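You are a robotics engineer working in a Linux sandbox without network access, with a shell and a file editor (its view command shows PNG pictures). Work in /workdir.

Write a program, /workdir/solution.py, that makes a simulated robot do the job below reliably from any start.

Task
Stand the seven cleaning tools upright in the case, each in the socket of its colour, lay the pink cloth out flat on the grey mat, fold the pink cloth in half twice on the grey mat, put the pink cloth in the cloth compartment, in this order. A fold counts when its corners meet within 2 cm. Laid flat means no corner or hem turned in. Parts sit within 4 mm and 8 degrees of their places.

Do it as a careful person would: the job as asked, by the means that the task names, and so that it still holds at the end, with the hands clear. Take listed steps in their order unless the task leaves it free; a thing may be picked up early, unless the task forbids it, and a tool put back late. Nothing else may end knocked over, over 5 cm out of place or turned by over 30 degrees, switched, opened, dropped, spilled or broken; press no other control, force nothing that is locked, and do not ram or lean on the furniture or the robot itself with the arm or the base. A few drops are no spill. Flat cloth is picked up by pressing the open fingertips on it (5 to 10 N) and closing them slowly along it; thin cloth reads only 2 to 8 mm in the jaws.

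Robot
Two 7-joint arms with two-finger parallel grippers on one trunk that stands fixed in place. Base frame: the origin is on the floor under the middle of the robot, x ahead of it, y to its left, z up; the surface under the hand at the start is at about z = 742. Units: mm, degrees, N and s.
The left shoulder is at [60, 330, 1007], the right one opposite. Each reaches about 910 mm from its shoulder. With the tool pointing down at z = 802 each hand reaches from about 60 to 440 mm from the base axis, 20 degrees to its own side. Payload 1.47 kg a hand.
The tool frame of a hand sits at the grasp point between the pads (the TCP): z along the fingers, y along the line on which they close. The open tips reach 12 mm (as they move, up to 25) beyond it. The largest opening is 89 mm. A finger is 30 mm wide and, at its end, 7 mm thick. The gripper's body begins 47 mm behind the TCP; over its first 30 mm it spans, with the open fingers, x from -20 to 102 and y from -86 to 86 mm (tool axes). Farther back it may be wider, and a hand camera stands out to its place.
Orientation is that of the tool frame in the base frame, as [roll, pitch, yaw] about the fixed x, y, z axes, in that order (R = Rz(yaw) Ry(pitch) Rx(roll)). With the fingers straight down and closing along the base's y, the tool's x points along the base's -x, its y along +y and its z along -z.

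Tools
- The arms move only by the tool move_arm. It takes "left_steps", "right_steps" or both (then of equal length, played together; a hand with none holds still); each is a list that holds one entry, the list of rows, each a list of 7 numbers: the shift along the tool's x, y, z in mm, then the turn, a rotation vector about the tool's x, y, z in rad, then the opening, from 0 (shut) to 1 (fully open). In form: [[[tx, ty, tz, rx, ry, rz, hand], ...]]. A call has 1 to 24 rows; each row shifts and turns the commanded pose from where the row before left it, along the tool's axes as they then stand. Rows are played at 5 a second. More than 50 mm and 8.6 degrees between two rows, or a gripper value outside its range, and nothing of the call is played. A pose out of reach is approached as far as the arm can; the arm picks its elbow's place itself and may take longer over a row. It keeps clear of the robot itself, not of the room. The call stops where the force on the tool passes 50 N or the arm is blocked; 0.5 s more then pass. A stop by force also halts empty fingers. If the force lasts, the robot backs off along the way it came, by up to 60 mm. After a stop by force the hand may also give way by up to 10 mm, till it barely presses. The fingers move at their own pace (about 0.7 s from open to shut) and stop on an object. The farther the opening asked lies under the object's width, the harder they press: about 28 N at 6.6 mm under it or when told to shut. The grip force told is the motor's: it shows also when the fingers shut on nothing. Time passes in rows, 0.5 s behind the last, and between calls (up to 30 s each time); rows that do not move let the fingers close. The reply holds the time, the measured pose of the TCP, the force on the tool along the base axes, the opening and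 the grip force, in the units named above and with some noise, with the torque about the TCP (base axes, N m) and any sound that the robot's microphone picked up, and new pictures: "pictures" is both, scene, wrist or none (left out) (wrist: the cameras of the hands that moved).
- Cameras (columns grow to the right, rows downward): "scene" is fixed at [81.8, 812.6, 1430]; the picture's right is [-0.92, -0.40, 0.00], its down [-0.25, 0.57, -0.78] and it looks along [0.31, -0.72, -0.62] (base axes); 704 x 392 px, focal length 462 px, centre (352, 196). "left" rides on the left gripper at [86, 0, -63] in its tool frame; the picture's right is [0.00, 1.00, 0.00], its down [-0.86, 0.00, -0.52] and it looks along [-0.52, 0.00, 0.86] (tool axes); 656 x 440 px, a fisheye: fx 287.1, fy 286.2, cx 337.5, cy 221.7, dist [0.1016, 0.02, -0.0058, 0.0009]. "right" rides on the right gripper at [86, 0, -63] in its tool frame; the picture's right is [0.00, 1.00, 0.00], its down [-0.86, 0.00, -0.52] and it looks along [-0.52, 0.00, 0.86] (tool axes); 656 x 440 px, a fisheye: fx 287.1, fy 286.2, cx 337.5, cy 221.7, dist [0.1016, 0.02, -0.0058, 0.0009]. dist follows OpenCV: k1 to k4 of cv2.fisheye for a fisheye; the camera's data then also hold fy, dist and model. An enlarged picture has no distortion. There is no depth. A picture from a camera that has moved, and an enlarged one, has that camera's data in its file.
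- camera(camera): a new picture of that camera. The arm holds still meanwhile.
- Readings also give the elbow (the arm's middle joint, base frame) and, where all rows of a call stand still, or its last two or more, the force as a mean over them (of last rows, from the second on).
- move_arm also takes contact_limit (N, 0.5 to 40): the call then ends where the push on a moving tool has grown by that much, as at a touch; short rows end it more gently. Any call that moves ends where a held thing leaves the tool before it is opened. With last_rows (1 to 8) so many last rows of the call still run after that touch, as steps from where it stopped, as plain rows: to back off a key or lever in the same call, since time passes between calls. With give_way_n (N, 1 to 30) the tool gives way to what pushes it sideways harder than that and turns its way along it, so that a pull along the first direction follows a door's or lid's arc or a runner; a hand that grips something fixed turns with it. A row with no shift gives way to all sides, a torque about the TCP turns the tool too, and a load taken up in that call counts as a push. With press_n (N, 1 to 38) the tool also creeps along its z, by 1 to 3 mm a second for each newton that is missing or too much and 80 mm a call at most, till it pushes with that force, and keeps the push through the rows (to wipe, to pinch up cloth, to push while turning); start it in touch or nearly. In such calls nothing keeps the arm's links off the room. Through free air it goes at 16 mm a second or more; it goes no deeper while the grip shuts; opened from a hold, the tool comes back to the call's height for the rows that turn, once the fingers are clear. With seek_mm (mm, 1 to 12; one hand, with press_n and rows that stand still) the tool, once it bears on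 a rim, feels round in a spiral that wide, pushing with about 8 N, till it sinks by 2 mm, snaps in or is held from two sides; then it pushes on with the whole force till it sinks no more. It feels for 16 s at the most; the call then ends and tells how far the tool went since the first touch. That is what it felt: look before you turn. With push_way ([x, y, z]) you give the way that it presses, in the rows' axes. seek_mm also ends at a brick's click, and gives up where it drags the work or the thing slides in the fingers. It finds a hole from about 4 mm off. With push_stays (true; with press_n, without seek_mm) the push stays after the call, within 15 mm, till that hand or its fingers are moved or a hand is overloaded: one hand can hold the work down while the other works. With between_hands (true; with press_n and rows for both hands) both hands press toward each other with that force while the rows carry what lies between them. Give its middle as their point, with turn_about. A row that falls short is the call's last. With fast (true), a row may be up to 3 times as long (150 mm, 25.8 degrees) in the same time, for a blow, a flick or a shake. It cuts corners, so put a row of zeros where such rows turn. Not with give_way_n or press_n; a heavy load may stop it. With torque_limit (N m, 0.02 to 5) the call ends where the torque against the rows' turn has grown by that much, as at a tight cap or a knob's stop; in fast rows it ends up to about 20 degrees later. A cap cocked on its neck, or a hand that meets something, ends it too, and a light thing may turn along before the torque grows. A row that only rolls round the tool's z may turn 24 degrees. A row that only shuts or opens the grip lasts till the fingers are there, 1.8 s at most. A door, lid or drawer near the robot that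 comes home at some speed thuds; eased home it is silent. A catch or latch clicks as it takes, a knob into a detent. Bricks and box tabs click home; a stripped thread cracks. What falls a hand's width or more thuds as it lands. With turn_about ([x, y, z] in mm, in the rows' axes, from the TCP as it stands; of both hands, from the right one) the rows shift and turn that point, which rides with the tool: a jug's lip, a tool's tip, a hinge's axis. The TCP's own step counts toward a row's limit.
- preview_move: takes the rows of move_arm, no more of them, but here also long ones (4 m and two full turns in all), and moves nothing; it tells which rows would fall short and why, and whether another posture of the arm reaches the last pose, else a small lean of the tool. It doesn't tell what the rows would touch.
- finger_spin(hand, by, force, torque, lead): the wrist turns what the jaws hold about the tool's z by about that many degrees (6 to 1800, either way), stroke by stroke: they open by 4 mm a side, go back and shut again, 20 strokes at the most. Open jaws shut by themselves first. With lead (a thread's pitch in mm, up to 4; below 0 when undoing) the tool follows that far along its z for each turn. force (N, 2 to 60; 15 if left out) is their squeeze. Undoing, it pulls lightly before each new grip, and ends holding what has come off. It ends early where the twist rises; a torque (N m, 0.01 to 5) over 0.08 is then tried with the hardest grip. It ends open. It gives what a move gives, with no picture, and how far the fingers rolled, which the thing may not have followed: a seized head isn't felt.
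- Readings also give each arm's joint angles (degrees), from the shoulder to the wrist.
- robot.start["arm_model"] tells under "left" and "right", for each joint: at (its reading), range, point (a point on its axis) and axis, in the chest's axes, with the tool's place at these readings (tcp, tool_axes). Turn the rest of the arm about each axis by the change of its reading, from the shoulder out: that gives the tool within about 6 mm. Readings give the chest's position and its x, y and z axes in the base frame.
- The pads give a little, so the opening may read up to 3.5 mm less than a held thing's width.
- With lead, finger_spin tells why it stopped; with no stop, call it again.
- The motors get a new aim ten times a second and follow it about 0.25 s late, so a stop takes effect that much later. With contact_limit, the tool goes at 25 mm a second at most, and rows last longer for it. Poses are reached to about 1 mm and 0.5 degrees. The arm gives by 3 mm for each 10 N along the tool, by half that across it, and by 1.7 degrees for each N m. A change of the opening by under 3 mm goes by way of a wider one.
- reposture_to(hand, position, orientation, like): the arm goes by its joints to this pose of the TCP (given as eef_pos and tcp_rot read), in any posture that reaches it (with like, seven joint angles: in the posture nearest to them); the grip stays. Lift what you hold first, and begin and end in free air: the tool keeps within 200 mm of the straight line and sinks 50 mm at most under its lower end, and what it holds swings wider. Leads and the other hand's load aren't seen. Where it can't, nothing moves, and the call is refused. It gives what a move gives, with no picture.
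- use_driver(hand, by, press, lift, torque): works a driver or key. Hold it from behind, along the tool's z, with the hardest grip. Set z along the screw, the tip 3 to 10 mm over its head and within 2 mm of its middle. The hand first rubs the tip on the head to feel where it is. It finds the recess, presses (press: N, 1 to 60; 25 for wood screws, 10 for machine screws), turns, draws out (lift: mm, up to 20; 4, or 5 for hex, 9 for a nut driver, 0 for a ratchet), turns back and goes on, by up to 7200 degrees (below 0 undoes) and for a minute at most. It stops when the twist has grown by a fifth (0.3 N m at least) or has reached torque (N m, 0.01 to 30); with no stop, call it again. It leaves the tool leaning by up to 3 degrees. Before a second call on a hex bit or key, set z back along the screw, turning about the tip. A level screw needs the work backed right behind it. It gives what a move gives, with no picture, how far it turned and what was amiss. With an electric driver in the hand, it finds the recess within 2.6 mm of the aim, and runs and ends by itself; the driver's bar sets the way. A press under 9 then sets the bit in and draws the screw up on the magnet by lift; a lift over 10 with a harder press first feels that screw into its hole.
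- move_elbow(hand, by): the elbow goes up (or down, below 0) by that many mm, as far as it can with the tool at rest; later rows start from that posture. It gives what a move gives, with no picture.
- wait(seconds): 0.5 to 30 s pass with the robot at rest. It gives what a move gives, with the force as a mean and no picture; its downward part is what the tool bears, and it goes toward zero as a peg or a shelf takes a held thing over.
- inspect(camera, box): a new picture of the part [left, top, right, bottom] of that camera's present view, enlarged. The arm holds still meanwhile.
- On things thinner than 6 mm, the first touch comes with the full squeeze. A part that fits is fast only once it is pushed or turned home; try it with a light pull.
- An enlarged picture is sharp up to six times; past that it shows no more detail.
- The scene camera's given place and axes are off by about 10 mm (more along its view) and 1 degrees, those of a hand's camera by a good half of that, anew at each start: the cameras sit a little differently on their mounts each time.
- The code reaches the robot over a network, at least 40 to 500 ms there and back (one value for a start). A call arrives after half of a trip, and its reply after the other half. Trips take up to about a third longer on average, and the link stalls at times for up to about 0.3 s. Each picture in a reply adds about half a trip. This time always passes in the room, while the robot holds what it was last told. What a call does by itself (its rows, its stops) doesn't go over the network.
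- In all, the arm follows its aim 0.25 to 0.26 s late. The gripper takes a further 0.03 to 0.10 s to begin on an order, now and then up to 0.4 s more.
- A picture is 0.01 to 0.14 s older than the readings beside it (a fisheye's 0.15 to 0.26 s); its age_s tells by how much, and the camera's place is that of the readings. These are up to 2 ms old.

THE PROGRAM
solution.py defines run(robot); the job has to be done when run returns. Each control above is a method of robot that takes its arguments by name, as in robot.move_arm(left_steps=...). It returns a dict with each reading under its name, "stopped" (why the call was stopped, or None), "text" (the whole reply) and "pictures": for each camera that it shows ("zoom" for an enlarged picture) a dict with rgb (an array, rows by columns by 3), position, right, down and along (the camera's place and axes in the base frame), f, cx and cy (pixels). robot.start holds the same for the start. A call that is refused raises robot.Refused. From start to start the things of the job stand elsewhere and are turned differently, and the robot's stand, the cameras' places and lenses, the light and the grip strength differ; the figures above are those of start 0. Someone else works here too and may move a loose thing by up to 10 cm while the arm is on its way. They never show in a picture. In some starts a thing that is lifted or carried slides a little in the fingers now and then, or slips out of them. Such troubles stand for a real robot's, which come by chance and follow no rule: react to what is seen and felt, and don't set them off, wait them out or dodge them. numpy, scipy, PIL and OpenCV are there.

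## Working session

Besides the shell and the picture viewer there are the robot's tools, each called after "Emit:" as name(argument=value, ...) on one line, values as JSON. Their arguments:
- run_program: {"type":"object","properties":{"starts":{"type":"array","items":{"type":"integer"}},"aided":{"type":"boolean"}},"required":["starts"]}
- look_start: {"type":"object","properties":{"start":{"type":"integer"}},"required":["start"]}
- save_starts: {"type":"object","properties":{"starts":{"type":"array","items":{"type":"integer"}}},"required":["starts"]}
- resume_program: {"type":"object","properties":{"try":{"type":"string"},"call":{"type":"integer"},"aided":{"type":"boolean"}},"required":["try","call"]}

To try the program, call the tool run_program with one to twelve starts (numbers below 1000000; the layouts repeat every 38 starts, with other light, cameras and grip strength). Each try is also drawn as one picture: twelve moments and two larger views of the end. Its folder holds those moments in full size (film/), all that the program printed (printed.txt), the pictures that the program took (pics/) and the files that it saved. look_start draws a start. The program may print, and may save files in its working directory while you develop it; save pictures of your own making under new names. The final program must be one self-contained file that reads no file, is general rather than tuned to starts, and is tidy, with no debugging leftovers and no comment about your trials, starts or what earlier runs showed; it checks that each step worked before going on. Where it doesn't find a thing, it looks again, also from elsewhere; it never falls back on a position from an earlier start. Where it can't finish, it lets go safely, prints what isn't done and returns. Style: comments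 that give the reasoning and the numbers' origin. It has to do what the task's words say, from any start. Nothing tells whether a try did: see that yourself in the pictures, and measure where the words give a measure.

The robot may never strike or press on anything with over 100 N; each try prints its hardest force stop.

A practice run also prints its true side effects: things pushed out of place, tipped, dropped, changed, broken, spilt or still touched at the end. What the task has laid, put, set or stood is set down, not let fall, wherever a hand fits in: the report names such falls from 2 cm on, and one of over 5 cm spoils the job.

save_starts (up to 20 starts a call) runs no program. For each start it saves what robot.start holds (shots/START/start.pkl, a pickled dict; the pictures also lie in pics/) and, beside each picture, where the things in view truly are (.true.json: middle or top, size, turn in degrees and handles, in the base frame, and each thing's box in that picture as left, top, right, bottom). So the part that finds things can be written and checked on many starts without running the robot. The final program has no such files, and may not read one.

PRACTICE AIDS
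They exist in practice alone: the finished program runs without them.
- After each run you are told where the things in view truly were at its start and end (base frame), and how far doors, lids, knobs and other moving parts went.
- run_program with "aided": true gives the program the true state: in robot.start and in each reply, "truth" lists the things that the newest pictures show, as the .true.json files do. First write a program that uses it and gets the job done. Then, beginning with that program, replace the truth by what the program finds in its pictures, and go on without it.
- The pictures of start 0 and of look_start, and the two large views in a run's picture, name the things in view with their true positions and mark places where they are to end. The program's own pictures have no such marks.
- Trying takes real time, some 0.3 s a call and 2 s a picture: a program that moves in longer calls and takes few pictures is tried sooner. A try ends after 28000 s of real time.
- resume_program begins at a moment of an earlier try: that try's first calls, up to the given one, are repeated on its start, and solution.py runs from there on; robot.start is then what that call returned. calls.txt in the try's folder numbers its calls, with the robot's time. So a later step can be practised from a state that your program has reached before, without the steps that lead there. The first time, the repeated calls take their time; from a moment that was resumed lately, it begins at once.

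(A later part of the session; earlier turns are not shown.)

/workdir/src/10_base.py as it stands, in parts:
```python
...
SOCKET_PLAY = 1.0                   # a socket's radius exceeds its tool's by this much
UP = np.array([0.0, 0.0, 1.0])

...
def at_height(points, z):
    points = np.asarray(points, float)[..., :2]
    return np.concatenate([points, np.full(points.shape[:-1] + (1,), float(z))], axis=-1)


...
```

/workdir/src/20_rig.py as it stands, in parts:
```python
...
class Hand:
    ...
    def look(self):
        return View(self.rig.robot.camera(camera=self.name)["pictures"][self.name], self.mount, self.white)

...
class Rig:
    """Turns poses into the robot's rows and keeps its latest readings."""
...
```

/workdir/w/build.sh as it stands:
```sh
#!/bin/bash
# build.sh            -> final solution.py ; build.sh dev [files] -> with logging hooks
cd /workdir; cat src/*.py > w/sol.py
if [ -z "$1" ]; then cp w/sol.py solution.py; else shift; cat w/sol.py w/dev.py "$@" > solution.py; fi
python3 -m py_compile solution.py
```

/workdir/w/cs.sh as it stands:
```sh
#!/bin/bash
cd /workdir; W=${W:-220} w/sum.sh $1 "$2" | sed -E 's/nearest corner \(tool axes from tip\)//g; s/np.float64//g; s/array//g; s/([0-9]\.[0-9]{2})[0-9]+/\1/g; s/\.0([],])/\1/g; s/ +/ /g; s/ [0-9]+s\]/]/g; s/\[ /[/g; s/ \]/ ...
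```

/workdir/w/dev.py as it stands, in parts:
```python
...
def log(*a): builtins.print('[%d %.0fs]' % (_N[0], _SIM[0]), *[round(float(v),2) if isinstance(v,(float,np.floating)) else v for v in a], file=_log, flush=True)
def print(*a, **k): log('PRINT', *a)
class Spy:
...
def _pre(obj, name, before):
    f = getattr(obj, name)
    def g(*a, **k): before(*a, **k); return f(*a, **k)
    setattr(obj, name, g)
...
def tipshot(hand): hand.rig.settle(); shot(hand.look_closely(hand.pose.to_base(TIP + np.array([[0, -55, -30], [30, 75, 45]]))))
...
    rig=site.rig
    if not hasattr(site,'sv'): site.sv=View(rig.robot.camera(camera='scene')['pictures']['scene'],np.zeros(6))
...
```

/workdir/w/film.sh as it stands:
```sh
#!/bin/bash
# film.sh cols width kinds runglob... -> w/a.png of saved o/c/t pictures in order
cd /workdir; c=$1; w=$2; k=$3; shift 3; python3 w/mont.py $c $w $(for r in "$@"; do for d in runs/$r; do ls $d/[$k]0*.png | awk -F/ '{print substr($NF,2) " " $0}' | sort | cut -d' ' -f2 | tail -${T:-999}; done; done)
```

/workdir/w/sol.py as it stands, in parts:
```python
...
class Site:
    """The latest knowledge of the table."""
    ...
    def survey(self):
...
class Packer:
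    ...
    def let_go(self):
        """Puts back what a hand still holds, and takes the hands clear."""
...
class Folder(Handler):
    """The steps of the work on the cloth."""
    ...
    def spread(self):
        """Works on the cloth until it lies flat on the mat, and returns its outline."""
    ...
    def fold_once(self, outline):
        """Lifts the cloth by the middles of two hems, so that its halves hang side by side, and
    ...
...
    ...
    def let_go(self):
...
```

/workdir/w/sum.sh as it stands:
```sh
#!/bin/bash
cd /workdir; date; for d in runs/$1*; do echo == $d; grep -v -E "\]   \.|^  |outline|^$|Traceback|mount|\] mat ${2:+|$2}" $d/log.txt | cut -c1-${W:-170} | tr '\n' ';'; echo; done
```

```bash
    def fold_again(self, outline, trail):
        rig = self.rig
        spine = max(range(4), key=lambda k: np.cos(np.radians(outline.mid_side(k).turn - trail)))
        hems = outline.mid_side(spine + 2)
        cost, hold, goal = self.second_fold_plan(outline.mid_side(spine), hems)
        if hold is None:
            raise Setback("there is no room for the second fold")
        log('fold2', cost, hold.frame.turn, goal.turn, [length(p.lean) for p in hold.poses.values()])
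        poses = self.hover(hold, outline)
        # The fingers take only the layer that they touch, so the upper hem is first pushed back
        # to bare the lower one; the pleat in that then lifts both.
        hand = min(poses, key=lambda hand: length(poses[hand].tcp[:2] - hems.middle))
        self.press({hand: poses[hand] + at_height(14 * toward(hems.turn), 0)}, 4)
        rig.move(hand.to(hand.pose + at_height(17 * toward(hems.turn), 0), stride=3), hand.to(), press_n=4)
        rig.move(hand.to(hand.pose + 30 * UP, stride=10))
        self.pinch(poses)
        self.hoist(hold, goal, *FOLD_PATH[0][:2], over=0)
        self.lay(hold, goal, FOLD_PATH)
        self.release(hold.poses)
        return goal.turn

    def let_go(self):
        """Lowers what the hands hold to the mat, lets go of it and takes them clear."""
        rig = self.rig
        hands = [hand for hand in rig.hands if self.holding(hand)]
        for hand in rig.hands:
            if hand not in hands:
                rig.move(hand.to(gap=max(hand.asked_gap, 20)))
                rig.rest(hand)
        if hands:
            middle = np.mean([hand.tip for hand in hands], axis=0)
            shift = at_height(self.site.mat.middle - middle[:2], 0) * (middle[2] > MAT_Z + 100)
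            rig.move(*(together({hand: hand.tip_pose(at_height(hand.tip + shift, z), hand.pose.yaw, hand.pose.lean)
                                 for hand in hands}, stride=20) for z in (middle[2], MAT_Z + 25)))
            self.release(hands)
        for hand in hands:
            rig.rest(hand)


EOF
python3 - <<'EOF'
p='/workdir/src/35_site.py'; s=open(p).read()
s=s.replace("def hand_points(hand, gap):","@lru_cache\ndef hand_points(hand, gap):"); open(p,'w').write(s)
p='/workdir/src/10_base.py'; s=open(p).read()
s=s.replace("import cached_property","import cached_property, lru_cache"); open(p,'w').write(s)
p='/workdir/w/dev.py'; s=open(p).read()
i=s.index("_seen = Outline.seen"); j=s.index("_fit_mount = fit_mount")
s=s[:i]+'''_seen = Outline.seen.__func__
def _draw(o):
    view, middle, half, z, n, C = o._dev; pitch = half / 250
    im = view.resample(view.rgb, level_grid(middle, half, z, pitch)); im = np.ascontiguousarray((255 * np.clip(im / 255,0,1) ** .75).astype('u1').transpose(1, 0, 2)[::-1, ::-1, ::-1])
    px = lambda p: tuple(np.rint(250 - (np.array(p)[:2] - middle[:2])[::-1] / pitch).astype(int).tolist())
    for p, h in zip(o.points[::8], o.heights[::8]):
        if h > 3: cv2.circle(im, px(p), 2, (255, 100, 0) if h < 11 else (0, 0, 255), -1)
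    for i, c in enumerate(C):
        p = px(view.on_level(view.project(c), z)); cv2.circle(im, p, 7, (0, 255, 255), 1); cv2.putText(im, str(i) + ('^%d' % (c[2] - 742) if c[2] > 746 else ''), (p[0] - 20, p[1] - 9), 0, .7, (0, 255, 255), 2)
    for c in o.corners:
        if c.promise > .03: cv2.circle(im, px(c.at), 2, (0, 255, 0), -1); cv2.putText(im, '%d' % (100 * c.promise), px(c.at + 25 * pitch * c.sides.sum(0)), 0, .7, (0, 255, 0), 2)
    del o.__dict__['corners']
    for p in getattr(o, '_marks', []):
        for y in (-20, 20): cv2.line(im, px(p.to_base([-15, y, 24])), px(p.to_base([15, y, 24])), (255, 255, 255), 2)
    cv2.imwrite('%s%04d.png' % ('o' if half > 150 else 'c', n), im)
def _seen2(cls, view, middle, half, z=MAT_Z):
    o = _seen(cls, view, middle, half, z)
    if half > 400 or o is None: return o
    o._dev = view, middle, half, z, _N[0], ctruth(); _draw(o)
    pickle.dump(dict(pic={k: v for k, v in view.picture.items() if k != 'rgb'}, png=cv2.imencode('.png', view.picture['rgb'])[1], position=view.position, axes=view.axes, middle=middle, half=half, z=z, truth=ctruth(), open=TRUTH.get('pink cloth', {}).get('lies_open')), open('o%04d.pkl' % _N[0], 'wb'))
    if half > 150: log('outline area', o.share, 'open', TRUTH.get('pink cloth', {}).get('lies_open'), 'top', TRUTH.get('pink cloth', {}).get('top_z'), 'truth', ctruth().astype(int).tolist())
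    return o
Outline.seen = classmethod(_seen2)
'''+s[j:]
i=s.index("def _after_pinch")
s=s[:i]+'''def sceneshot(site, pts):
    rig=site.rig
    if not hasattr(site,'sv'): site.sv=View(rig.robot.camera(camera='scene')['pictures']['scene'],np.zeros(6))
    p=np.clip(site.sv.project(pts),0,site.sv.size-1); shot(View(rig.robot.inspect(camera='scene',box=[int(v) for v in (*p.min(0),*p.max(0))])['pictures']['zoom'],np.zeros(6)),'s')
def _after_pinch(r, s, poses, *a, **k):
    for h in poses:
        tipshot(h); log('pinched', h.name[0], h.gap, 'corner', min((h.pose.to_local(c) - TIP for c in ctruth()), key=length, default=None))
def _mark(s, hold, o, *a):
    o._marks = list(hold.poses.values()); _draw(o)
def cspread():
    C = ctruth(); return sorted(int(length(a - b)) for a, b in itertools.combinations(C, 2) if length(a - b) < 120), (C[:, 2] - 742).tolist()
_hook(Handler, 'pinch', _after_pinch)
_pre(Handler, 'hover', _mark)
_hook(Outline, 'measure_heights', lambda r, o, *a: _draw(o))
_hook(Handler, 'stretch', lambda r, s, h, *a: log('taut', *[length(np.subtract(*(p.to_base(TIP) for p in x.poses.values()))) for x in (h, r)]))
'''
open(p,'w').write(s)
EOF
cat > w/res.py <<'EOF'
def resumed(robot, mounts, mat, case):
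    rig=Rig(Spy(robot)); site=Site(rig)
    for h,m in zip(rig.hands,mounts): h.mount=np.array(m)
    site.mat=Frame(np.array(mat,float),0); site.case=Frame(np.array(case[:2],float),case[2]); site.tools={k:site.socket(k) for k in KINDS}
    return site
EOF
cat > w/t9.py <<'EOF'
from t8 import *
import sol
def go(s):
    site=dry(s); f=Folder(site); M=site.mat.to_base; out=[]; rig=site.rig
    sol.log=lambda *a: out.append(' '.join('%.1f'%v if isinstance(v,float) else str(np.round(v).astype(int)) if isinstance(v,list) else str(v) for v in (a if a[0][:4]=='fold' else (a[0],a[-1]) if a[0]=='hem' else ())))
    sol.Outline.still_in=lambda *a: True; sol.Hand.look=sol.Hand.look_closely=lambda *a: None
    G=[]; lay=f.lay
    def lay2(h,g,p): G.append(g); out.append('@%s/%d'%(np.round(g.middle-site.mat.middle).astype(int),wrap(g.turn))); lay(h,g,p)
    f.lay=lay2
    sol.Outline.seen=lambda *a: poly(G[-1].to_base([(0,0),(270,-75),(340,0),(265,65)]))
    t=time.time()
    try:
        f.open_up(poly(M([(-80,-60),(60,-70),(100,20),(70,100),(-10,70)]))); rig.rest(rig.left)
        y=1 if G[0].turn%360<180 else -1
        tri=np.array([(0,159),(0,-159),(32,-191),(223,0),(32,191)])
        if not f.lay_by_hem(poly(G[-1].to_base(tri))): out.append('NOHEM')
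        rig.rest(rig.left); sq=poly(G[-1].to_base(rectangle(0,270,135)))
        tr=f.fold_once(sq); rig.rest(rig.left)
        f.fold_again(poly(G[-1].to_base(rectangle(-12,123,135))),tr)
    except Setback as e: out.append('SETBACK %s'%e)
    print(s,site.mat.middle,*out,'sim %d cpu %d'%(rig.robot.n,time.time()-t))
for s in map(int,sys.argv[1:]): go(s)
EOF
w/build.sh && cd w && python3 t9.py 7 0 11 16 1 4
```

```text
7 [ 560. -155.] @[ 155 -135]/140  @[45 15]/-140 hem 0.6 hem inf @[-145  -10]/5 fold1 3.3 185.0 230.0 [0 0] @[35 45]/-130 fold2 1.7 -220.0 -180.0 [12 20] @[35 20]/179 sim 179 cpu 3
0 [ 410. -155.] @[ 155 -135]/140  @[45 15]/-140 hem inf hem inf NOHEM fold1 4.3 220.0 240.0 [ 0 12] @[30 50]/-120 fold2 1.7 -210.0 -195.0 [20 12] @[ 60 -15]/164 sim 139 cpu 2
11 [610.  45.] @[  90 -145]/130   @[40  0]/-160 hem 3.2 hem 0.7 @[-160  -10]/0 fold1 4.8 180.0 120.0 [0 0] @[ 20 -30]/120 fold2 1.6 210.0 165.0 [12 20] @[ 60 -15]/165 sim 174 cpu 3
16 [ 660. -255.] @[  65 -120]/130  @[ 0 20]/-140 hem 6.5 hem inf @[-165    0]/5 fold1 15.2 5.0 -20.0 [ 0 12] @[-110   25]/-20 SETBACK there is no room for the second fold sim 149 cpu 2
1 [ 560. -105.] @[ 155 -135]/140  @[45 15]/-140 hem 0.2 hem inf @[-145  -10]/5 fold1 3.5 185.0 230.0 [0 0] @[35 45]/-130 fold2 1.7 -220.0 -165.0 [12 20] @[60 15]/-165 sim 178 cpu 3
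4 [610. -55.] @[ 115 -145]/130  @[40  0]/-150 hem inf hem 0.7 @[-160   10]/0 fold1 4.4 180.0 240.0 [0 0] @[20 30]/-120 fold2 1.7 -210.0 -180.0 [12 20] @[45 10]/-180 sim 176 cpu 3
```

```bash
cd /workdir && cat > w/exp3.py <<'EOF'
def _hang(s, hold, goal, path):
    T=np.array([h.tip for h in hold.poses]); sceneshot(s.site, np.r_[T+[90,90,40],T-[90,90,-40],at_height(T+[90,90,0],742),at_height(T-[90,90,0],742)])
_pre(Handler,'lay',_hang)
_pre(Folder,'unpinch',lambda s,hold,goal:[tipshot(h) for h in hold.poses])
def _limit(s,*a):
    if _SIM[0]>LIMIT: raise TimeoutError
_pre(Folder,'open_up',_limit); _pre(Folder,'lay_by_hem',_limit)
def run(robot):
    rig=Rig(Spy(robot)); site=Site(rig); L,R=rig.hands
    try:
        site.survey(); f=Folder(site)
        for i in range(3):
            try:
                o=f.spread(); log('FLAT',cspread())
                t=f.fold_once(o); o=f.look(heights=False); log('ONCE',cspread(),o.sides,o.missing)
                t=f.fold_again(o,t); o=f.look(heights=False); log('TWICE',cspread(),o.sides,o.missing); break
            except Setback as e:
                log('SETBACK',e); f.let_go()
    except TimeoutError: log('TIME')
    except Exception:
        log(traceback.format_exc()); rig.robot.wait(seconds=1); rig.robot.camera(camera='scene')
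LIMIT=170
EOF
w/build.sh dev w/exp3.py
```

```text
(no output)
```

Emit:
run_program(starts=[1,4,7,9,22,24,27,34], aided=true)

```text
start 1: the program ran to its end; ended at 14 s after 7 calls; force stops 0; side effects: none; picture: runs/030_start1/film.png
truly, at the start (base frame, mm): black kit case middle [655.0, 244.0, 755.0], turned -17.0 degrees; blue screen spray middle [418.0, 184.0, 788.0], turned -10.0 degrees; red air duster middle [422.0, 253.0, 792.0], turned 133.0 degrees; purple dropper bottle middle [390.0, 127.0, 779.0], turned -93.0 degrees; yellow keyboard brush middle [484.0, 425.0, 783.0], turned -102.0 degrees; green gel pot middle [546.0, 432.0, 768.0], turned 121.0 degrees; orange swab tube middle [404.0, 461.0, 782.0], turned -68.0 degrees; teal lens pen middle [373.0, 388.0, 778.0], turned 64.0 degrees; pink cloth middle [525.0, -115.0, 762.0], its own corners [[452.0, -50.0, 761.0], [508.0, -105.0, 743.0], [482.0, -160.0, 745.0], [592.0, -44.0, 743.0]], 28% lying open; grey mat top [560.0, -105.0, 742.0], turned -90.0 degrees; cloth compartment top [707.0, 227.0, 746.0], turned -17.0 degrees
truly, at the end (base frame, mm): black kit case middle [655.0, 244.0, 755.0], turned -17.0 degrees; blue screen spray middle [418.0, 184.0, 788.0], turned -10.0 degrees; red air duster middle [422.0, 253.0, 792.0], turned 133.0 degrees; purple dropper bottle middle [390.0, 127.0, 779.0], turned -93.0 degrees; yellow keyboard brush middle [484.0, 425.0, 783.0], turned -102.0 degrees; green gel pot middle [546.0, 432.0, 768.0], turned 121.0 degrees; orange swab tube middle [404.0, 461.0, 782.0], turned -68.0 degrees; teal lens pen middle [373.0, 388.0, 778.0], turned 64.0 degrees; pink cloth middle [525.0, -115.0, 762.0], its own corners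 [[452.0, -50.0, 761.0], [508.0, -105.0, 743.0], [482.0, -160.0, 745.0], [592.0, -44.0, 743.0]], 28% lying open; grey mat top [560.0, -105.0, 742.0], turned -90.0 degrees; cloth compartment top [707.0, 227.0, 746.0], turned -17.0 degrees

start 4: the program ran to its end; ended at 13 s after 7 calls; force stops 0; side effects: none; picture: runs/030_start4/film.png
truly, at the start (base frame, mm): black kit case middle [718.0, 302.0, 755.0], turned 44.0 degrees; blue screen spray middle [492.0, 196.0, 788.0], turned 156.0 degrees; red air duster middle [598.0, 531.0, 792.0], turned 18.0 degrees; purple dropper bottle middle [480.0, 323.0, 779.0], turned -3.0 degrees; yellow keyboard brush middle [434.0, 333.0, 783.0], turned -75.0 degrees; green gel pot middle [496.0, 499.0, 768.0], turned 178.0 degrees; orange swab tube middle [497.0, 370.0, 782.0], turned 173.0 degrees; teal lens pen middle [446.0, 446.0, 778.0], turned 94.0 degrees; pink cloth middle [662.0, -2.0, 762.0], its own corners [[577.0, 43.0, 750.0], [634.0, -9.0, 743.0], [624.0, -56.0, 754.0], [714.0, 90.0, 743.0]], 24% lying open; grey mat top [610.0, -55.0, 742.0], turned -90.0 degrees; cloth compartment top [757.0, 340.0, 746.0], turned 44.0 degrees
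truly, at the end (base frame, mm): black kit case middle [718.0, 302.0, 755.0], turned 44.0 degrees; blue screen spray middle [492.0, 196.0, 788.0], turned 156.0 degrees; red air duster middle [598.0, 531.0, 792.0], turned 18.0 degrees; purple dropper bottle middle [480.0, 323.0, 779.0], turned -3.0 degrees; yellow keyboard brush middle [434.0, 333.0, 783.0], turned -75.0 degrees; green gel pot middle [496.0, 499.0, 768.0], turned 178.0 degrees; orange swab tube middle [497.0, 370.0, 782.0], turned 173.0 degrees; teal lens pen middle [446.0, 446.0, 778.0], turned 94.0 degrees; pink cloth middle [662.0, -2.0, 762.0], its own corners [[577.0, 43.0, 750.0], [634.0, -9.0, 743.0], [624.0, -56.0, 754.0], [714.0, 90.0, 743.0]], 24% lying open; grey mat top [610.0, -55.0, 742.0], turned -90.0 degrees; cloth compartment top [757.0, 340.0, 746.0], turned 44.0 degrees

start 7: the program ran to its end; ended at 15 s after 7 calls; force stops 0; side effects: none; picture: runs/030_start7/film.png
truly, at the start (base frame, mm): black kit case middle [618.0, 244.0, 755.0], turned -94.0 degrees; blue screen spray middle [405.0, 447.0, 788.0], turned 42.0 degrees; red air duster middle [441.0, 161.0, 792.0], turned -107.0 degrees; purple dropper bottle middle [427.0, 94.0, 779.0], turned -81.0 degrees; yellow keyboard brush middle [385.0, 283.0, 783.0], turned -88.0 degrees; green gel pot middle [462.0, 235.0, 768.0], turned 141.0 degrees; orange swab tube middle [383.0, 205.0, 782.0], turned 174.0 degrees; teal lens pen middle [472.0, 94.0, 778.0], turned 41.0 degrees; pink cloth middle [587.0, -113.0, 760.0], its own corners [[494.0, -69.0, 757.0], [564.0, -99.0, 743.0], [570.0, -166.0, 765.0], [652.0, -12.0, 743.0]], 32% lying open; grey mat top [560.0, -155.0, 742.0],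 turned -90.0 degrees; cloth compartment top [615.0, 189.0, 746.0], turned -94.0 degrees
truly, at the end (base frame, mm): black kit case middle [618.0, 244.0, 755.0], turned -94.0 degrees; blue screen spray middle [405.0, 447.0, 788.0], turned 42.0 degrees; red air duster middle [441.0, 161.0, 792.0], turned -107.0 degrees; purple dropper bottle middle [427.0, 94.0, 779.0], turned -81.0 degrees; yellow keyboard brush middle [385.0, 283.0, 783.0], turned -88.0 degrees; green gel pot middle [462.0, 235.0, 768.0], turned 141.0 degrees; orange swab tube middle [383.0, 205.0, 782.0], turned 174.0 degrees; teal lens pen middle [472.0, 94.0, 778.0], turned 41.0 degrees; pink cloth middle [587.0, -113.0, 760.0], its own corners [[494.0, -69.0, 757.0], [564.0, -99.0, 743.0], [570.0, -166.0, 765.0], [652.0, -12.0, 743.0]], 32% lying open; grey mat top [560.0, -155.0, 742.0], turned -90.0 degrees; cloth compartment top [615.0, 189.0, 746.0], turned -94.0 degrees

start 9: the program ran to its end; ended at 14 s after 7 calls; force stops 0; side effects: none; picture: runs/030_start9/film.png
truly, at the start (base frame, mm): black kit case middle [580.0, 220.0, 755.0], turned -75.0 degrees; blue screen spray middle [399.0, 236.0, 788.0], turned -19.0 degrees; red air duster middle [461.0, 443.0, 792.0], turned 116.0 degrees; purple dropper bottle middle [333.0, 117.0, 779.0], turned -136.0 degrees; yellow keyboard brush middle [421.0, 291.0, 783.0], turned -114.0 degrees; green gel pot middle [369.0, 367.0, 768.0], turned 124.0 degrees; orange swab tube middle [402.0, 175.0, 782.0], turned 165.0 degrees; teal lens pen middle [400.0, 84.0, 778.0], turned 121.0 degrees; pink cloth middle [501.0, -100.0, 762.0], its own corners [[445.0, -28.0, 758.0], [492.0, -93.0, 743.0],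 [451.0, -143.0, 754.0], [560.0, -18.0, 743.0]], 26% lying open; grey mat top [510.0, -155.0, 742.0], turned -90.0 degrees; cloth compartment top [595.0, 167.0, 746.0], turned -75.0 degrees
truly, at the end (base frame, mm): black kit case middle [580.0, 220.0, 755.0], turned -75.0 degrees; blue screen spray middle [399.0, 236.0, 788.0], turned -19.0 degrees; red air duster middle [461.0, 443.0, 792.0], turned 116.0 degrees; purple dropper bottle middle [333.0, 117.0, 779.0], turned -136.0 degrees; yellow keyboard brush middle [421.0, 291.0, 783.0], turned -114.0 degrees; green gel pot middle [369.0, 367.0, 768.0], turned 124.0 degrees; orange swab tube middle [402.0, 175.0, 782.0], turned 165.0 degrees; teal lens pen middle [400.0, 84.0, 778.0], turned 121.0 degrees; pink cloth middle [501.0, -100.0, 762.0], its own corners [[445.0, -28.0, 758.0], [492.0, -93.0, 743.0], [451.0, -143.0, 754.0], [560.0, -18.0, 743.0]], 26% lying open; grey mat top [510.0, -155.0, 742.0], turned -90.0 degrees; cloth compartment top [595.0, 167.0, 746.0], turned -75.0 degrees

start 22: the program ran to its end; ended at 13 s after 7 calls; force stops 0; side effects: none; picture: runs/030_start22/film.png
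truly, at the start (base frame, mm): black kit case middle [748.0, 220.0, 755.0], turned 12.0 degrees; blue screen spray middle [466.0, 206.0, 788.0], turned -58.0 degrees; red air duster middle [613.0, 378.0, 792.0], turned 85.0 degrees; purple dropper bottle middle [470.0, 378.0, 779.0], turned 137.0 degrees; yellow keyboard brush middle [520.0, 229.0, 783.0], turned -53.0 degrees; green gel pot middle [457.0, 457.0, 768.0], turned 148.0 degrees; orange swab tube middle [481.0, 85.0, 782.0], turned -151.0 degrees; teal lens pen middle [554.0, 402.0, 778.0], turned -142.0 degrees; pink cloth middle [583.0, -103.0, 762.0], its own corners [[494.0, -73.0, 752.0], [556.0, -118.0, 743.0], [572.0, -158.0, 754.0], [605.0, 0.0, 743.0]], 25% lying open; grey mat top [610.0, -155.0, 742.0], turned -90.0 degrees; cloth compartment top [802.0, 232.0, 746.0], turned 12.0 degrees
truly, at the end (base frame, mm): black kit case middle [748.0, 220.0, 755.0], turned 12.0 degrees; blue screen spray middle [466.0, 206.0, 788.0], turned -58.0 degrees; red air duster middle [613.0, 378.0, 792.0], turned 85.0 degrees; purple dropper bottle middle [470.0, 378.0, 779.0], turned 137.0 degrees; yellow keyboard brush middle [520.0, 229.0, 783.0], turned -53.0 degrees; green gel pot middle [457.0, 457.0, 768.0], turned 148.0 degrees; orange swab tube middle [481.0, 85.0, 782.0], turned -151.0 degrees; teal lens pen middle [554.0, 402.0, 778.0], turned -142.0 degrees; pink cloth middle [583.0, -103.0, 762.0], its own corners [[494.0, -73.0, 752.0], [556.0, -118.0, 743.0], [572.0, -158.0, 754.0], [605.0, 0.0, 743.0]], 25% lying open; grey mat top [610.0, -155.0, 742.0], turned -90.0 degrees; cloth compartment top [802.0, 232.0, 746.0], turned 12.0 degrees

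start 24: the program ran to its end; ended at 14 s after 7 calls; force stops 0; side effects: none; picture: runs/030_start24/film.png
truly, at the start (base frame, mm): black kit case middle [729.0, 246.0, 755.0], turned -18.0 degrees; blue screen spray middle [514.0, 88.0, 788.0], turned 170.0 degrees; red air duster middle [454.0, 445.0, 792.0], turned -135.0 degrees; purple dropper bottle middle [462.0, 77.0, 779.0], turned 58.0 degrees; yellow keyboard brush middle [505.0, 336.0, 783.0], turned -68.0 degrees; green gel pot middle [517.0, 400.0, 768.0], turned 171.0 degrees; orange swab tube middle [626.0, 81.0, 782.0], turned -95.0 degrees; teal lens pen middle [489.0, 277.0, 778.0], turned -99.0 degrees; pink cloth middle [620.0, -102.0, 761.0], its own corners [[538.0, -55.0, 760.0], [597.0, -94.0, 743.0], [589.0, -167.0, 757.0], [664.0, -20.0, 743.0]], 26% lying open; grey mat top [610.0, -155.0, 742.0], turned -90.0 degrees; cloth compartment top [781.0, 229.0, 746.0], turned -18.0 degrees
truly, at the end (base frame, mm): black kit case middle [729.0, 246.0, 755.0], turned -18.0 degrees; blue screen spray middle [514.0, 88.0, 788.0], turned 170.0 degrees; red air duster middle [454.0, 445.0, 792.0], turned -135.0 degrees; purple dropper bottle middle [462.0, 77.0, 779.0], turned 58.0 degrees; yellow keyboard brush middle [505.0, 336.0, 783.0], turned -68.0 degrees; green gel pot middle [517.0, 400.0, 768.0], turned 171.0 degrees; orange swab tube middle [626.0, 81.0, 782.0], turned -95.0 degrees; teal lens pen middle [489.0, 277.0, 778.0], turned -99.0 degrees; pink cloth middle [620.0, -102.0, 761.0], its own corners [[538.0, -55.0, 760.0], [597.0, -94.0, 743.0], [589.0, -167.0, 757.0], [664.0, -20.0, 743.0]], 26% lying open; grey mat top [610.0, -155.0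, 742.0], turned -90.0 degrees; cloth compartment top [781.0, 229.0, 746.0], turned -18.0 degrees

start 27: the program ran to its end; ended at 14 s after 7 calls; force stops 0; side effects: none; picture: runs/030_start27/film.png
truly, at the start (base frame, mm): black kit case middle [733.0, 371.0, 755.0], turned 97.0 degrees; blue screen spray middle [535.0, 478.0, 788.0], turned 108.0 degrees; red air duster middle [572.0, 226.0, 792.0], turned -95.0 degrees; purple dropper bottle middle [572.0, 314.0, 779.0], turned -171.0 degrees; yellow keyboard brush middle [520.0, 380.0, 783.0], turned -73.0 degrees; green gel pot middle [506.0, 314.0, 768.0], turned 175.0 degrees; orange swab tube middle [476.0, 245.0, 782.0], turned 89.0 degrees; teal lens pen middle [514.0, 164.0, 778.0], turned -9.0 degrees; pink cloth middle [589.0, -171.0, 765.0], its own corners [[535.0, -96.0, 760.0], [574.0, -154.0, 743.0], [561.0, -210.0, 744.0], [644.0, -94.0, 743.0]], 26% lying open; grey mat top [610.0, -105.0, 742.0], turned -90.0 degrees; cloth compartment top [726.0, 425.0, 746.0], turned 97.0 degrees
truly, at the end (base frame, mm): black kit case middle [733.0, 371.0, 755.0], turned 97.0 degrees; blue screen spray middle [535.0, 478.0, 788.0], turned 108.0 degrees; red air duster middle [572.0, 226.0, 792.0], turned -95.0 degrees; purple dropper bottle middle [572.0, 314.0, 779.0], turned -171.0 degrees; yellow keyboard brush middle [520.0, 380.0, 783.0], turned -73.0 degrees; green gel pot middle [506.0, 314.0, 768.0], turned 175.0 degrees; orange swab tube middle [476.0, 245.0, 782.0], turned 89.0 degrees; teal lens pen middle [514.0, 164.0, 778.0], turned -9.0 degrees; pink cloth middle [589.0, -171.0, 765.0], its own corners [[535.0, -96.0, 760.0], [574.0, -154.0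, 743.0], [561.0, -210.0, 744.0], [644.0, -94.0, 743.0]], 26% lying open; grey mat top [610.0, -105.0, 742.0], turned -90.0 degrees; cloth compartment top [726.0, 425.0, 746.0], turned 97.0 degrees

start 34: the program ran to its end; ended at 14 s after 7 calls; force stops 0; side effects: none; picture: runs/030_start34/film.png
truly, at the start (base frame, mm): black kit case middle [567.0, 186.0, 755.0], turned 16.0 degrees; blue screen spray middle [556.0, 417.0, 788.0], turned -69.0 degrees; red air duster middle [351.0, 394.0, 792.0], turned -154.0 degrees; purple dropper bottle middle [362.0, 148.0, 779.0], turned -159.0 degrees; yellow keyboard brush middle [412.0, 353.0, 783.0], turned -110.0 degrees; green gel pot middle [449.0, 433.0, 768.0], turned 152.0 degrees; orange swab tube middle [311.0, 117.0, 782.0], turned -117.0 degrees; teal lens pen middle [321.0, 238.0, 778.0], turned 50.0 degrees; pink cloth middle [526.0, -104.0, 762.0], its own corners [[477.0, -30.0, 753.0], [516.0, -92.0, 743.0], [469.0, -133.0, 754.0], [602.0, -35.0, 743.0]], 26% lying open; grey mat top [510.0, -155.0, 742.0], turned -90.0 degrees; cloth compartment top [619.0, 201.0, 746.0], turned 16.0 degrees
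truly, at the end (base frame, mm): black kit case middle [567.0, 186.0, 755.0], turned 16.0 degrees; blue screen spray middle [556.0, 417.0, 788.0], turned -69.0 degrees; red air duster middle [351.0, 394.0, 792.0], turned -154.0 degrees; purple dropper bottle middle [362.0, 148.0, 779.0], turned -159.0 degrees; yellow keyboard brush middle [412.0, 353.0, 783.0], turned -110.0 degrees; green gel pot middle [449.0, 433.0, 768.0], turned 152.0 degrees; orange swab tube middle [311.0, 117.0, 782.0], turned -117.0 degrees; teal lens pen middle [321.0, 238.0, 778.0], turned 50.0 degrees; pink cloth middle [526.0, -104.0, 762.0], its own corners [[477.0, -30.0, 753.0], [516.0, -92.0, 743.0], [469.0, -133.0, 754.0], [602.0, -35.0, 743.0]], 26% lying open; grey mat top [510.0, -155.0, 742.0], turned -90.0 degrees; cloth compartment top [619.0, 201.0, 746.0], turned 16.0 degrees
```

```bash
cd /workdir && tail -8 runs/030_start7/log.txt | cut -c1-200
```

```text
  File "solution.py", line 459, in spot_case
    match = cv2.filter2D(view.resample(colour_match(view.rgb, kind), grid), -1, kernel)
                                       ~~~~~~~~~~~~^^^^^^^^^^^^^^^^
  File "solution.py", line 439, in colour_match
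    others = wrap(np.array([k.hue for k in KINDS if k is not kind] + [CLOTH_HUE]) - kind.hue)
                                                                      ^^^^^^^^^
NameError: name 'CLOTH_HUE' is not defined. Did you mean: 'CLOTH_SIZE'?
```

```bash
cd /workdir && sed -i 's/^UP = np.array(\[0.0, 0.0, 1.0\])/CLOTH_SIZE = 270.0\nCLOTH_HUE = 335.0\n&/' src/10_base.py && sed -i '/^CLOTH_SIZE = 270.0/d' src/50_clothsee.py && cat > w/names.py <<'EOF'
import dis,builtins,types,re
src=open('/workdir/solution.py').read(); c=compile(src,'s','exec')
defined={i.argval for i in dis.get_instructions(c) if i.opname in('STORE_NAME','STORE_GLOBAL')}|set(dir(builtins))
def walk(c):
    for i in dis.get_instructions(c):
        if i.opname=='LOAD_GLOBAL' and i.argval not in defined: yield i.argval
    for k in c.co_consts:
        if isinstance(k,types.CodeType): yield from walk(k)
u=set(walk(c))
if u: print('UNDEFINED',u)
EOF
sed -i 's/^python3 -m py_compile solution.py/python3 w\/names.py/' w/build.sh; w/build.sh dev w/exp3.py
```

```text
(no output)
```

Emit:
run_program(starts=[1,4,7,9,22,34], aided=true)

```text
start 1: the program ran to its end; ended at 196 s after 100 calls; force stops 0; side effects: none; picture: runs/031_start1/film.png
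truly, at the start (base frame, mm): black kit case middle [655.0, 244.0, 755.0], turned -17.0 degrees; blue screen spray middle [418.0, 184.0, 788.0], turned -10.0 degrees; red air duster middle [422.0, 253.0, 792.0], turned 133.0 degrees; purple dropper bottle middle [390.0, 127.0, 779.0], turned -93.0 degrees; yellow keyboard brush middle [484.0, 425.0, 783.0], turned -102.0 degrees; green gel pot middle [546.0, 432.0, 768.0], turned 121.0 degrees; orange swab tube middle [404.0, 461.0, 782.0], turned -68.0 degrees; teal lens pen middle [373.0, 388.0, 778.0], turned 64.0 degrees; pink cloth middle [525.0, -115.0, 762.0], its own corners [[452.0, -50.0, 761.0], [508.0, -105.0, 743.0], [482.0, -160.0, 745.0], [592.0, -44.0, 743.0]], 28% lying open; grey mat top [560.0, -105.0, 742.0], turned -90.0 degrees; cloth compartment top [707.0, 227.0, 746.0], turned -17.0 degrees
truly, at the end (base frame, mm): black kit case middle [655.0, 244.0, 755.0], turned -17.0 degrees; blue screen spray middle [418.0, 184.0, 788.0], turned -10.0 degrees; red air duster middle [422.0, 253.0, 792.0], turned 133.0 degrees; purple dropper bottle middle [390.0, 127.0, 779.0], turned -93.0 degrees; yellow keyboard brush middle [484.0, 425.0, 783.0], turned -102.0 degrees; green gel pot middle [546.0, 432.0, 768.0], turned 121.0 degrees; orange swab tube middle [404.0, 461.0, 782.0], turned -68.0 degrees; teal lens pen middle [373.0, 388.0, 778.0], turned 64.0 degrees; pink cloth middle [590.0, -114.0, 748.0], its own corners [[484.0, 7.0, 749.0], [511.0, -162.0, 768.0], [684.0, -130.0, 743.0], [510.0, -210.0, 744.0]], 43% lying open; grey mat top [560.0, -105.0, 742.0], turned -90.0 degrees; cloth compartment top [707.0, 227.0, 746.0], turned -17.0 degrees

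start 4: the program ran to its end; ended at 234 s after 129 calls; force stops 0; side effects: none; picture: runs/031_start4/film.png
truly, at the start (base frame, mm): black kit case middle [718.0, 302.0, 755.0], turned 44.0 degrees; blue screen spray middle [492.0, 196.0, 788.0], turned 156.0 degrees; red air duster middle [598.0, 531.0, 792.0], turned 18.0 degrees; purple dropper bottle middle [480.0, 323.0, 779.0], turned -3.0 degrees; yellow keyboard brush middle [434.0, 333.0, 783.0], turned -75.0 degrees; green gel pot middle [496.0, 499.0, 768.0], turned 178.0 degrees; orange swab tube middle [497.0, 370.0, 782.0], turned 173.0 degrees; teal lens pen middle [446.0, 446.0, 778.0], turned 94.0 degrees; pink cloth middle [662.0, -2.0, 762.0], its own corners [[577.0, 43.0, 750.0], [634.0, -9.0, 743.0], [624.0, -56.0, 754.0], [714.0, 90.0, 743.0]], 24% lying open; grey mat top [610.0, -55.0, 742.0], turned -90.0 degrees; cloth compartment top [757.0, 340.0, 746.0], turned 44.0 degrees
truly, at the end (base frame, mm): black kit case middle [718.0, 302.0, 755.0], turned 44.0 degrees; blue screen spray middle [492.0, 196.0, 788.0], turned 156.0 degrees; red air duster middle [598.0, 531.0, 792.0], turned 18.0 degrees; purple dropper bottle middle [480.0, 323.0, 779.0], turned -3.0 degrees; yellow keyboard brush middle [434.0, 333.0, 783.0], turned -75.0 degrees; green gel pot middle [496.0, 499.0, 768.0], turned 178.0 degrees; orange swab tube middle [497.0, 370.0, 782.0], turned 173.0 degrees; teal lens pen middle [446.0, 446.0, 778.0], turned 94.0 degrees; pink cloth middle [620.0, -88.0, 749.0], its own corners [[513.0, -131.0, 754.0], [703.0, -199.0, 743.0], [526.0, -160.0, 743.0], [582.0, 3.0, 761.0]], 41% lying open; grey mat top [610.0, -55.0, 742.0], turned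 -90.0 degrees; cloth compartment top [757.0, 340.0, 746.0], turned 44.0 degrees
truly, parts that move: light switch rocker turns from -7 (shut) to 7 (open) degrees: 7 at the start, 7 to 7 on the way, 7 at the end

start 7: the program ran to its end; ended at 234 s after 115 calls; force stops 0; side effects: none; picture: runs/031_start7/film.png
truly, at the start (base frame, mm): black kit case middle [618.0, 244.0, 755.0], turned -94.0 degrees; blue screen spray middle [405.0, 447.0, 788.0], turned 42.0 degrees; red air duster middle [441.0, 161.0, 792.0], turned -107.0 degrees; purple dropper bottle middle [427.0, 94.0, 779.0], turned -81.0 degrees; yellow keyboard brush middle [385.0, 283.0, 783.0], turned -88.0 degrees; green gel pot middle [462.0, 235.0, 768.0], turned 141.0 degrees; orange swab tube middle [383.0, 205.0, 782.0], turned 174.0 degrees; teal lens pen middle [472.0, 94.0, 778.0], turned 41.0 degrees; pink cloth middle [587.0, -113.0, 760.0], its own corners [[494.0, -69.0, 757.0], [564.0, -99.0, 743.0], [570.0, -166.0, 765.0], [652.0, -12.0, 743.0]], 32% lying open; grey mat top [560.0, -155.0, 742.0], turned -90.0 degrees; cloth compartment top [615.0, 189.0, 746.0], turned -94.0 degrees
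truly, at the end (base frame, mm): black kit case middle [618.0, 244.0, 755.0], turned -94.0 degrees; blue screen spray middle [405.0, 447.0, 788.0], turned 42.0 degrees; red air duster middle [441.0, 161.0, 792.0], turned -107.0 degrees; purple dropper bottle middle [427.0, 94.0, 779.0], turned -81.0 degrees; yellow keyboard brush middle [385.0, 283.0, 783.0], turned -88.0 degrees; green gel pot middle [462.0, 235.0, 768.0], turned 141.0 degrees; orange swab tube middle [383.0, 205.0, 782.0], turned 174.0 degrees; teal lens pen middle [472.0, 94.0, 778.0], turned 41.0 degrees; pink cloth middle [582.0, -94.0, 752.0], its own corners [[549.0, -46.0, 743.0], [562.0, 36.0, 742.0], [575.0, -3.0, 743.0], [506.0, -240.0, 744.0]], 32% lying open; grey mat top [560.0, -155.0, 742.0], turned -90.0 degrees; cloth compartment top [615.0, 189.0, 746.0], turned -94.0 degrees
truly, parts that move: light switch rocker turns from -7 (shut) to 7 (open) degrees: 7 at the start, 7 to 7 on the way, 7 at the end

start 9: the program ran to its end; ended at 208 s after 108 calls; force stops 0; side effects: none; picture: runs/031_start9/film.png
truly, at the start (base frame, mm): black kit case middle [580.0, 220.0, 755.0], turned -75.0 degrees; blue screen spray middle [399.0, 236.0, 788.0], turned -19.0 degrees; red air duster middle [461.0, 443.0, 792.0], turned 116.0 degrees; purple dropper bottle middle [333.0, 117.0, 779.0], turned -136.0 degrees; yellow keyboard brush middle [421.0, 291.0, 783.0], turned -114.0 degrees; green gel pot middle [369.0, 367.0, 768.0], turned 124.0 degrees; orange swab tube middle [402.0, 175.0, 782.0], turned 165.0 degrees; teal lens pen middle [400.0, 84.0, 778.0], turned 121.0 degrees; pink cloth middle [501.0, -100.0, 762.0], its own corners [[445.0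, -28.0, 758.0], [492.0, -93.0, 743.0], [451.0, -143.0, 754.0], [560.0, -18.0, 743.0]], 26% lying open; grey mat top [510.0, -155.0, 742.0], turned -90.0 degrees; cloth compartment top [595.0, 167.0, 746.0], turned -75.0 degrees
truly, at the end (base frame, mm): black kit case middle [580.0, 220.0, 755.0], turned -75.0 degrees; blue screen spray middle [399.0, 236.0, 788.0], turned -19.0 degrees; red air duster middle [461.0, 443.0, 792.0], turned 116.0 degrees; purple dropper bottle middle [333.0, 117.0, 779.0], turned -136.0 degrees; yellow keyboard brush middle [421.0, 291.0, 783.0], turned -114.0 degrees; green gel pot middle [369.0, 367.0, 768.0], turned 124.0 degrees; orange swab tube middle [402.0, 175.0, 782.0], turned 165.0 degrees; teal lens pen middle [400.0, 84.0, 778.0], turned 121.0 degrees; pink cloth middle [528.0, -174.0, 751.0], its own corners [[462.0, -226.0, 744.0], [434.0, -45.0, 748.0], [407.0, -260.0, 743.0], [594.0, -239.0, 749.0]], 51% lying open; grey mat top [510.0, -155.0, 742.0], turned -90.0 degrees; cloth compartment top [595.0, 167.0, 746.0], turned -75.0 degrees
truly, parts that move: light switch rocker turns from -7 (shut) to 7 (open) degrees: 7 at the start, 7 to 7 on the way, 7 at the end

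start 22: the program ran to its end; ended at 199 s after 113 calls; force stops 0; side effects: none; picture: runs/031_start22/film.png
truly, at the start (base frame, mm): black kit case middle [748.0, 220.0, 755.0], turned 12.0 degrees; blue screen spray middle [466.0, 206.0, 788.0], turned -58.0 degrees; red air duster middle [613.0, 378.0, 792.0], turned 85.0 degrees; purple dropper bottle middle [470.0, 378.0, 779.0], turned 137.0 degrees; yellow keyboard brush middle [520.0, 229.0, 783.0], turned -53.0 degrees; green gel pot middle [457.0, 457.0, 768.0], turned 148.0 degrees; orange swab tube middle [481.0, 85.0, 782.0], turned -151.0 degrees; teal lens pen middle [554.0, 402.0, 778.0], turned -142.0 degrees; pink cloth middle [583.0, -103.0, 762.0], its own corners [[494.0, -73.0, 752.0], [556.0, -118.0, 743.0], [572.0, -158.0, 754.0], [605.0, 0.0, 743.0]], 25% lying open; grey mat top [610.0, -155.0, 742.0], turned -90.0 degrees; cloth compartment top [802.0, 232.0, 746.0], turned 12.0 degrees
truly, at the end (base frame, mm): black kit case middle [748.0, 220.0, 755.0], turned 12.0 degrees; blue screen spray middle [466.0, 206.0, 788.0], turned -58.0 degrees; red air duster middle [613.0, 378.0, 792.0], turned 85.0 degrees; purple dropper bottle middle [470.0, 378.0, 779.0], turned 137.0 degrees; yellow keyboard brush middle [520.0, 229.0, 783.0], turned -53.0 degrees; green gel pot middle [457.0, 457.0, 768.0], turned 148.0 degrees; orange swab tube middle [481.0, 85.0, 782.0], turned -151.0 degrees; teal lens pen middle [554.0, 402.0, 778.0], turned -142.0 degrees; pink cloth middle [603.0, -100.0, 752.0], its own corners [[493.0, -63.0, 743.0], [613.0, 9.0, 743.0], [520.0, -29.0, 743.0], [560.0, -266.0, 753.0]], 41% lying open; grey mat top [610.0, -155.0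, 742.0], turned -90.0 degrees; cloth compartment top [802.0, 232.0, 746.0], turned 12.0 degrees
truly, parts that move: light switch rocker turns from -7 (shut) to 7 (open) degrees: 7 at the start, 7 to 7 on the way, 7 at the end

start 34: the program ran to its end; ended at 197 s after 108 calls; force stops 0; side effects: none; picture: runs/031_start34/film.png
truly, at the start (base frame, mm): black kit case middle [567.0, 186.0, 755.0], turned 16.0 degrees; blue screen spray middle [556.0, 417.0, 788.0], turned -69.0 degrees; red air duster middle [351.0, 394.0, 792.0], turned -154.0 degrees; purple dropper bottle middle [362.0, 148.0, 779.0], turned -159.0 degrees; yellow keyboard brush middle [412.0, 353.0, 783.0], turned -110.0 degrees; green gel pot middle [449.0, 433.0, 768.0], turned 152.0 degrees; orange swab tube middle [311.0, 117.0, 782.0], turned -117.0 degrees; teal lens pen middle [321.0, 238.0, 778.0], turned 50.0 degrees; pink cloth middle [526.0, -104.0, 762.0], its own corners [[477.0, -30.0, 753.0], [516.0, -92.0, 743.0], [469.0, -133.0, 754.0], [602.0, -35.0, 743.0]], 26% lying open; grey mat top [510.0, -155.0, 742.0], turned -90.0 degrees; cloth compartment top [619.0, 201.0, 746.0], turned 16.0 degrees
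truly, at the end (base frame, mm): black kit case middle [567.0, 186.0, 755.0], turned 16.0 degrees; blue screen spray middle [556.0, 417.0, 788.0], turned -69.0 degrees; red air duster middle [351.0, 394.0, 792.0], turned -154.0 degrees; purple dropper bottle middle [362.0, 148.0, 779.0], turned -159.0 degrees; yellow keyboard brush middle [412.0, 353.0, 783.0], turned -110.0 degrees; green gel pot middle [449.0, 433.0, 768.0], turned 152.0 degrees; orange swab tube middle [311.0, 117.0, 782.0], turned -117.0 degrees; teal lens pen middle [321.0, 238.0, 778.0], turned 50.0 degrees; pink cloth middle [518.0, -174.0, 750.0], its own corners [[482.0, -211.0, 751.0], [424.0, -20.0, 743.0], [417.0, -283.0, 743.0], [634.0, -271.0, 743.0]], 52% lying open; grey mat top [510.0, -155.0, 742.0], turned -90.0 degrees; cloth compartment top [619.0, 201.0, 746.0], turned 16.0 degrees
truly, parts that move: light switch rocker turns from -7 (shut) to 7 (open) degrees: 7 at the start, 7 to 7 on the way, 7 at the end
```

```bash
cd /workdir && W=110 w/cs.sh 031 'flat\?'; w/film.sh 8 240 o '031*'
```

```text
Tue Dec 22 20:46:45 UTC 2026
== runs/031_start1
[64] pinched r 2.6 corner [-59.2 12. -3.8];[73] far corner 0.71 [209.8 191.7] [112.5 111.5];[84] pinched l 2.2 corner [-10. -46.5 22.1];[87] taut 218.21 265.42;[91] SETBACK the R arm fell short;<run_path>.Setback: the R arm fell short;During handling of the above exception,another exception occurred:;<run_path>.Setback: the R arm fell short;
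== runs/031_start22
[65] pinched r 3.7 corner [-9. -5.2 13.4];[74] far corner 0.44 [56.5 257.] [41.5 141.5];[74] far corner 0.31 [278.8 -120.4] [19. 42.];[85] pinched l 2.6 corner [-41.7 -75.3 10.];[89] taut 216.11 223.24;[94] SETBACK the L arm fell short;[113] TIME;
== runs/031_start34
[64] pinched r 2.2 corner [21.4 8.8 25.3];[73] far corner 0.82 [173.9 245.] [83.5 69.];[84] pinched l 2.4 corner [-6.2 13.3 23.3];[88] taut 264.0 312.13;[108] TIME;
== runs/031_start4
[66] pinched l 4.6 corner [25.2 -42. 24.5];[77] far corner 0.37 [232. 148.4] [18. 81.];[95] far corner 0.42 [278.2 124.2] [238.5 15.5];[106] pinched r 4.6 corner [1.8 68. 1.1];[110] taut 207.7 213.03;[129] TIME;
== runs/031_start7
[65] pinched r 2.9 corner [-8.1 -14.1 22.8];[75] far corner 0.38 [187.5 223.7] [11.5 141.5];[75] far corner 0.35 [223.7 163.4] [53.5 9.];[86] pinched l 4.3 corner [-3.9 28.2 17.1];[91] taut 228.95 251.38;[96] SETBACK the L arm fell short;[115] TIME;
== runs/031_start9
[64] pinched r 2.8 corner [22.6 -28.3 26.];[73] far corner 0.79 [201.2 222.1] [93.5 61.5];[84] pinched l 1.6 corner [14.9 40.9 25.];[89] taut 264.41 303.67;[108] TIME;
```

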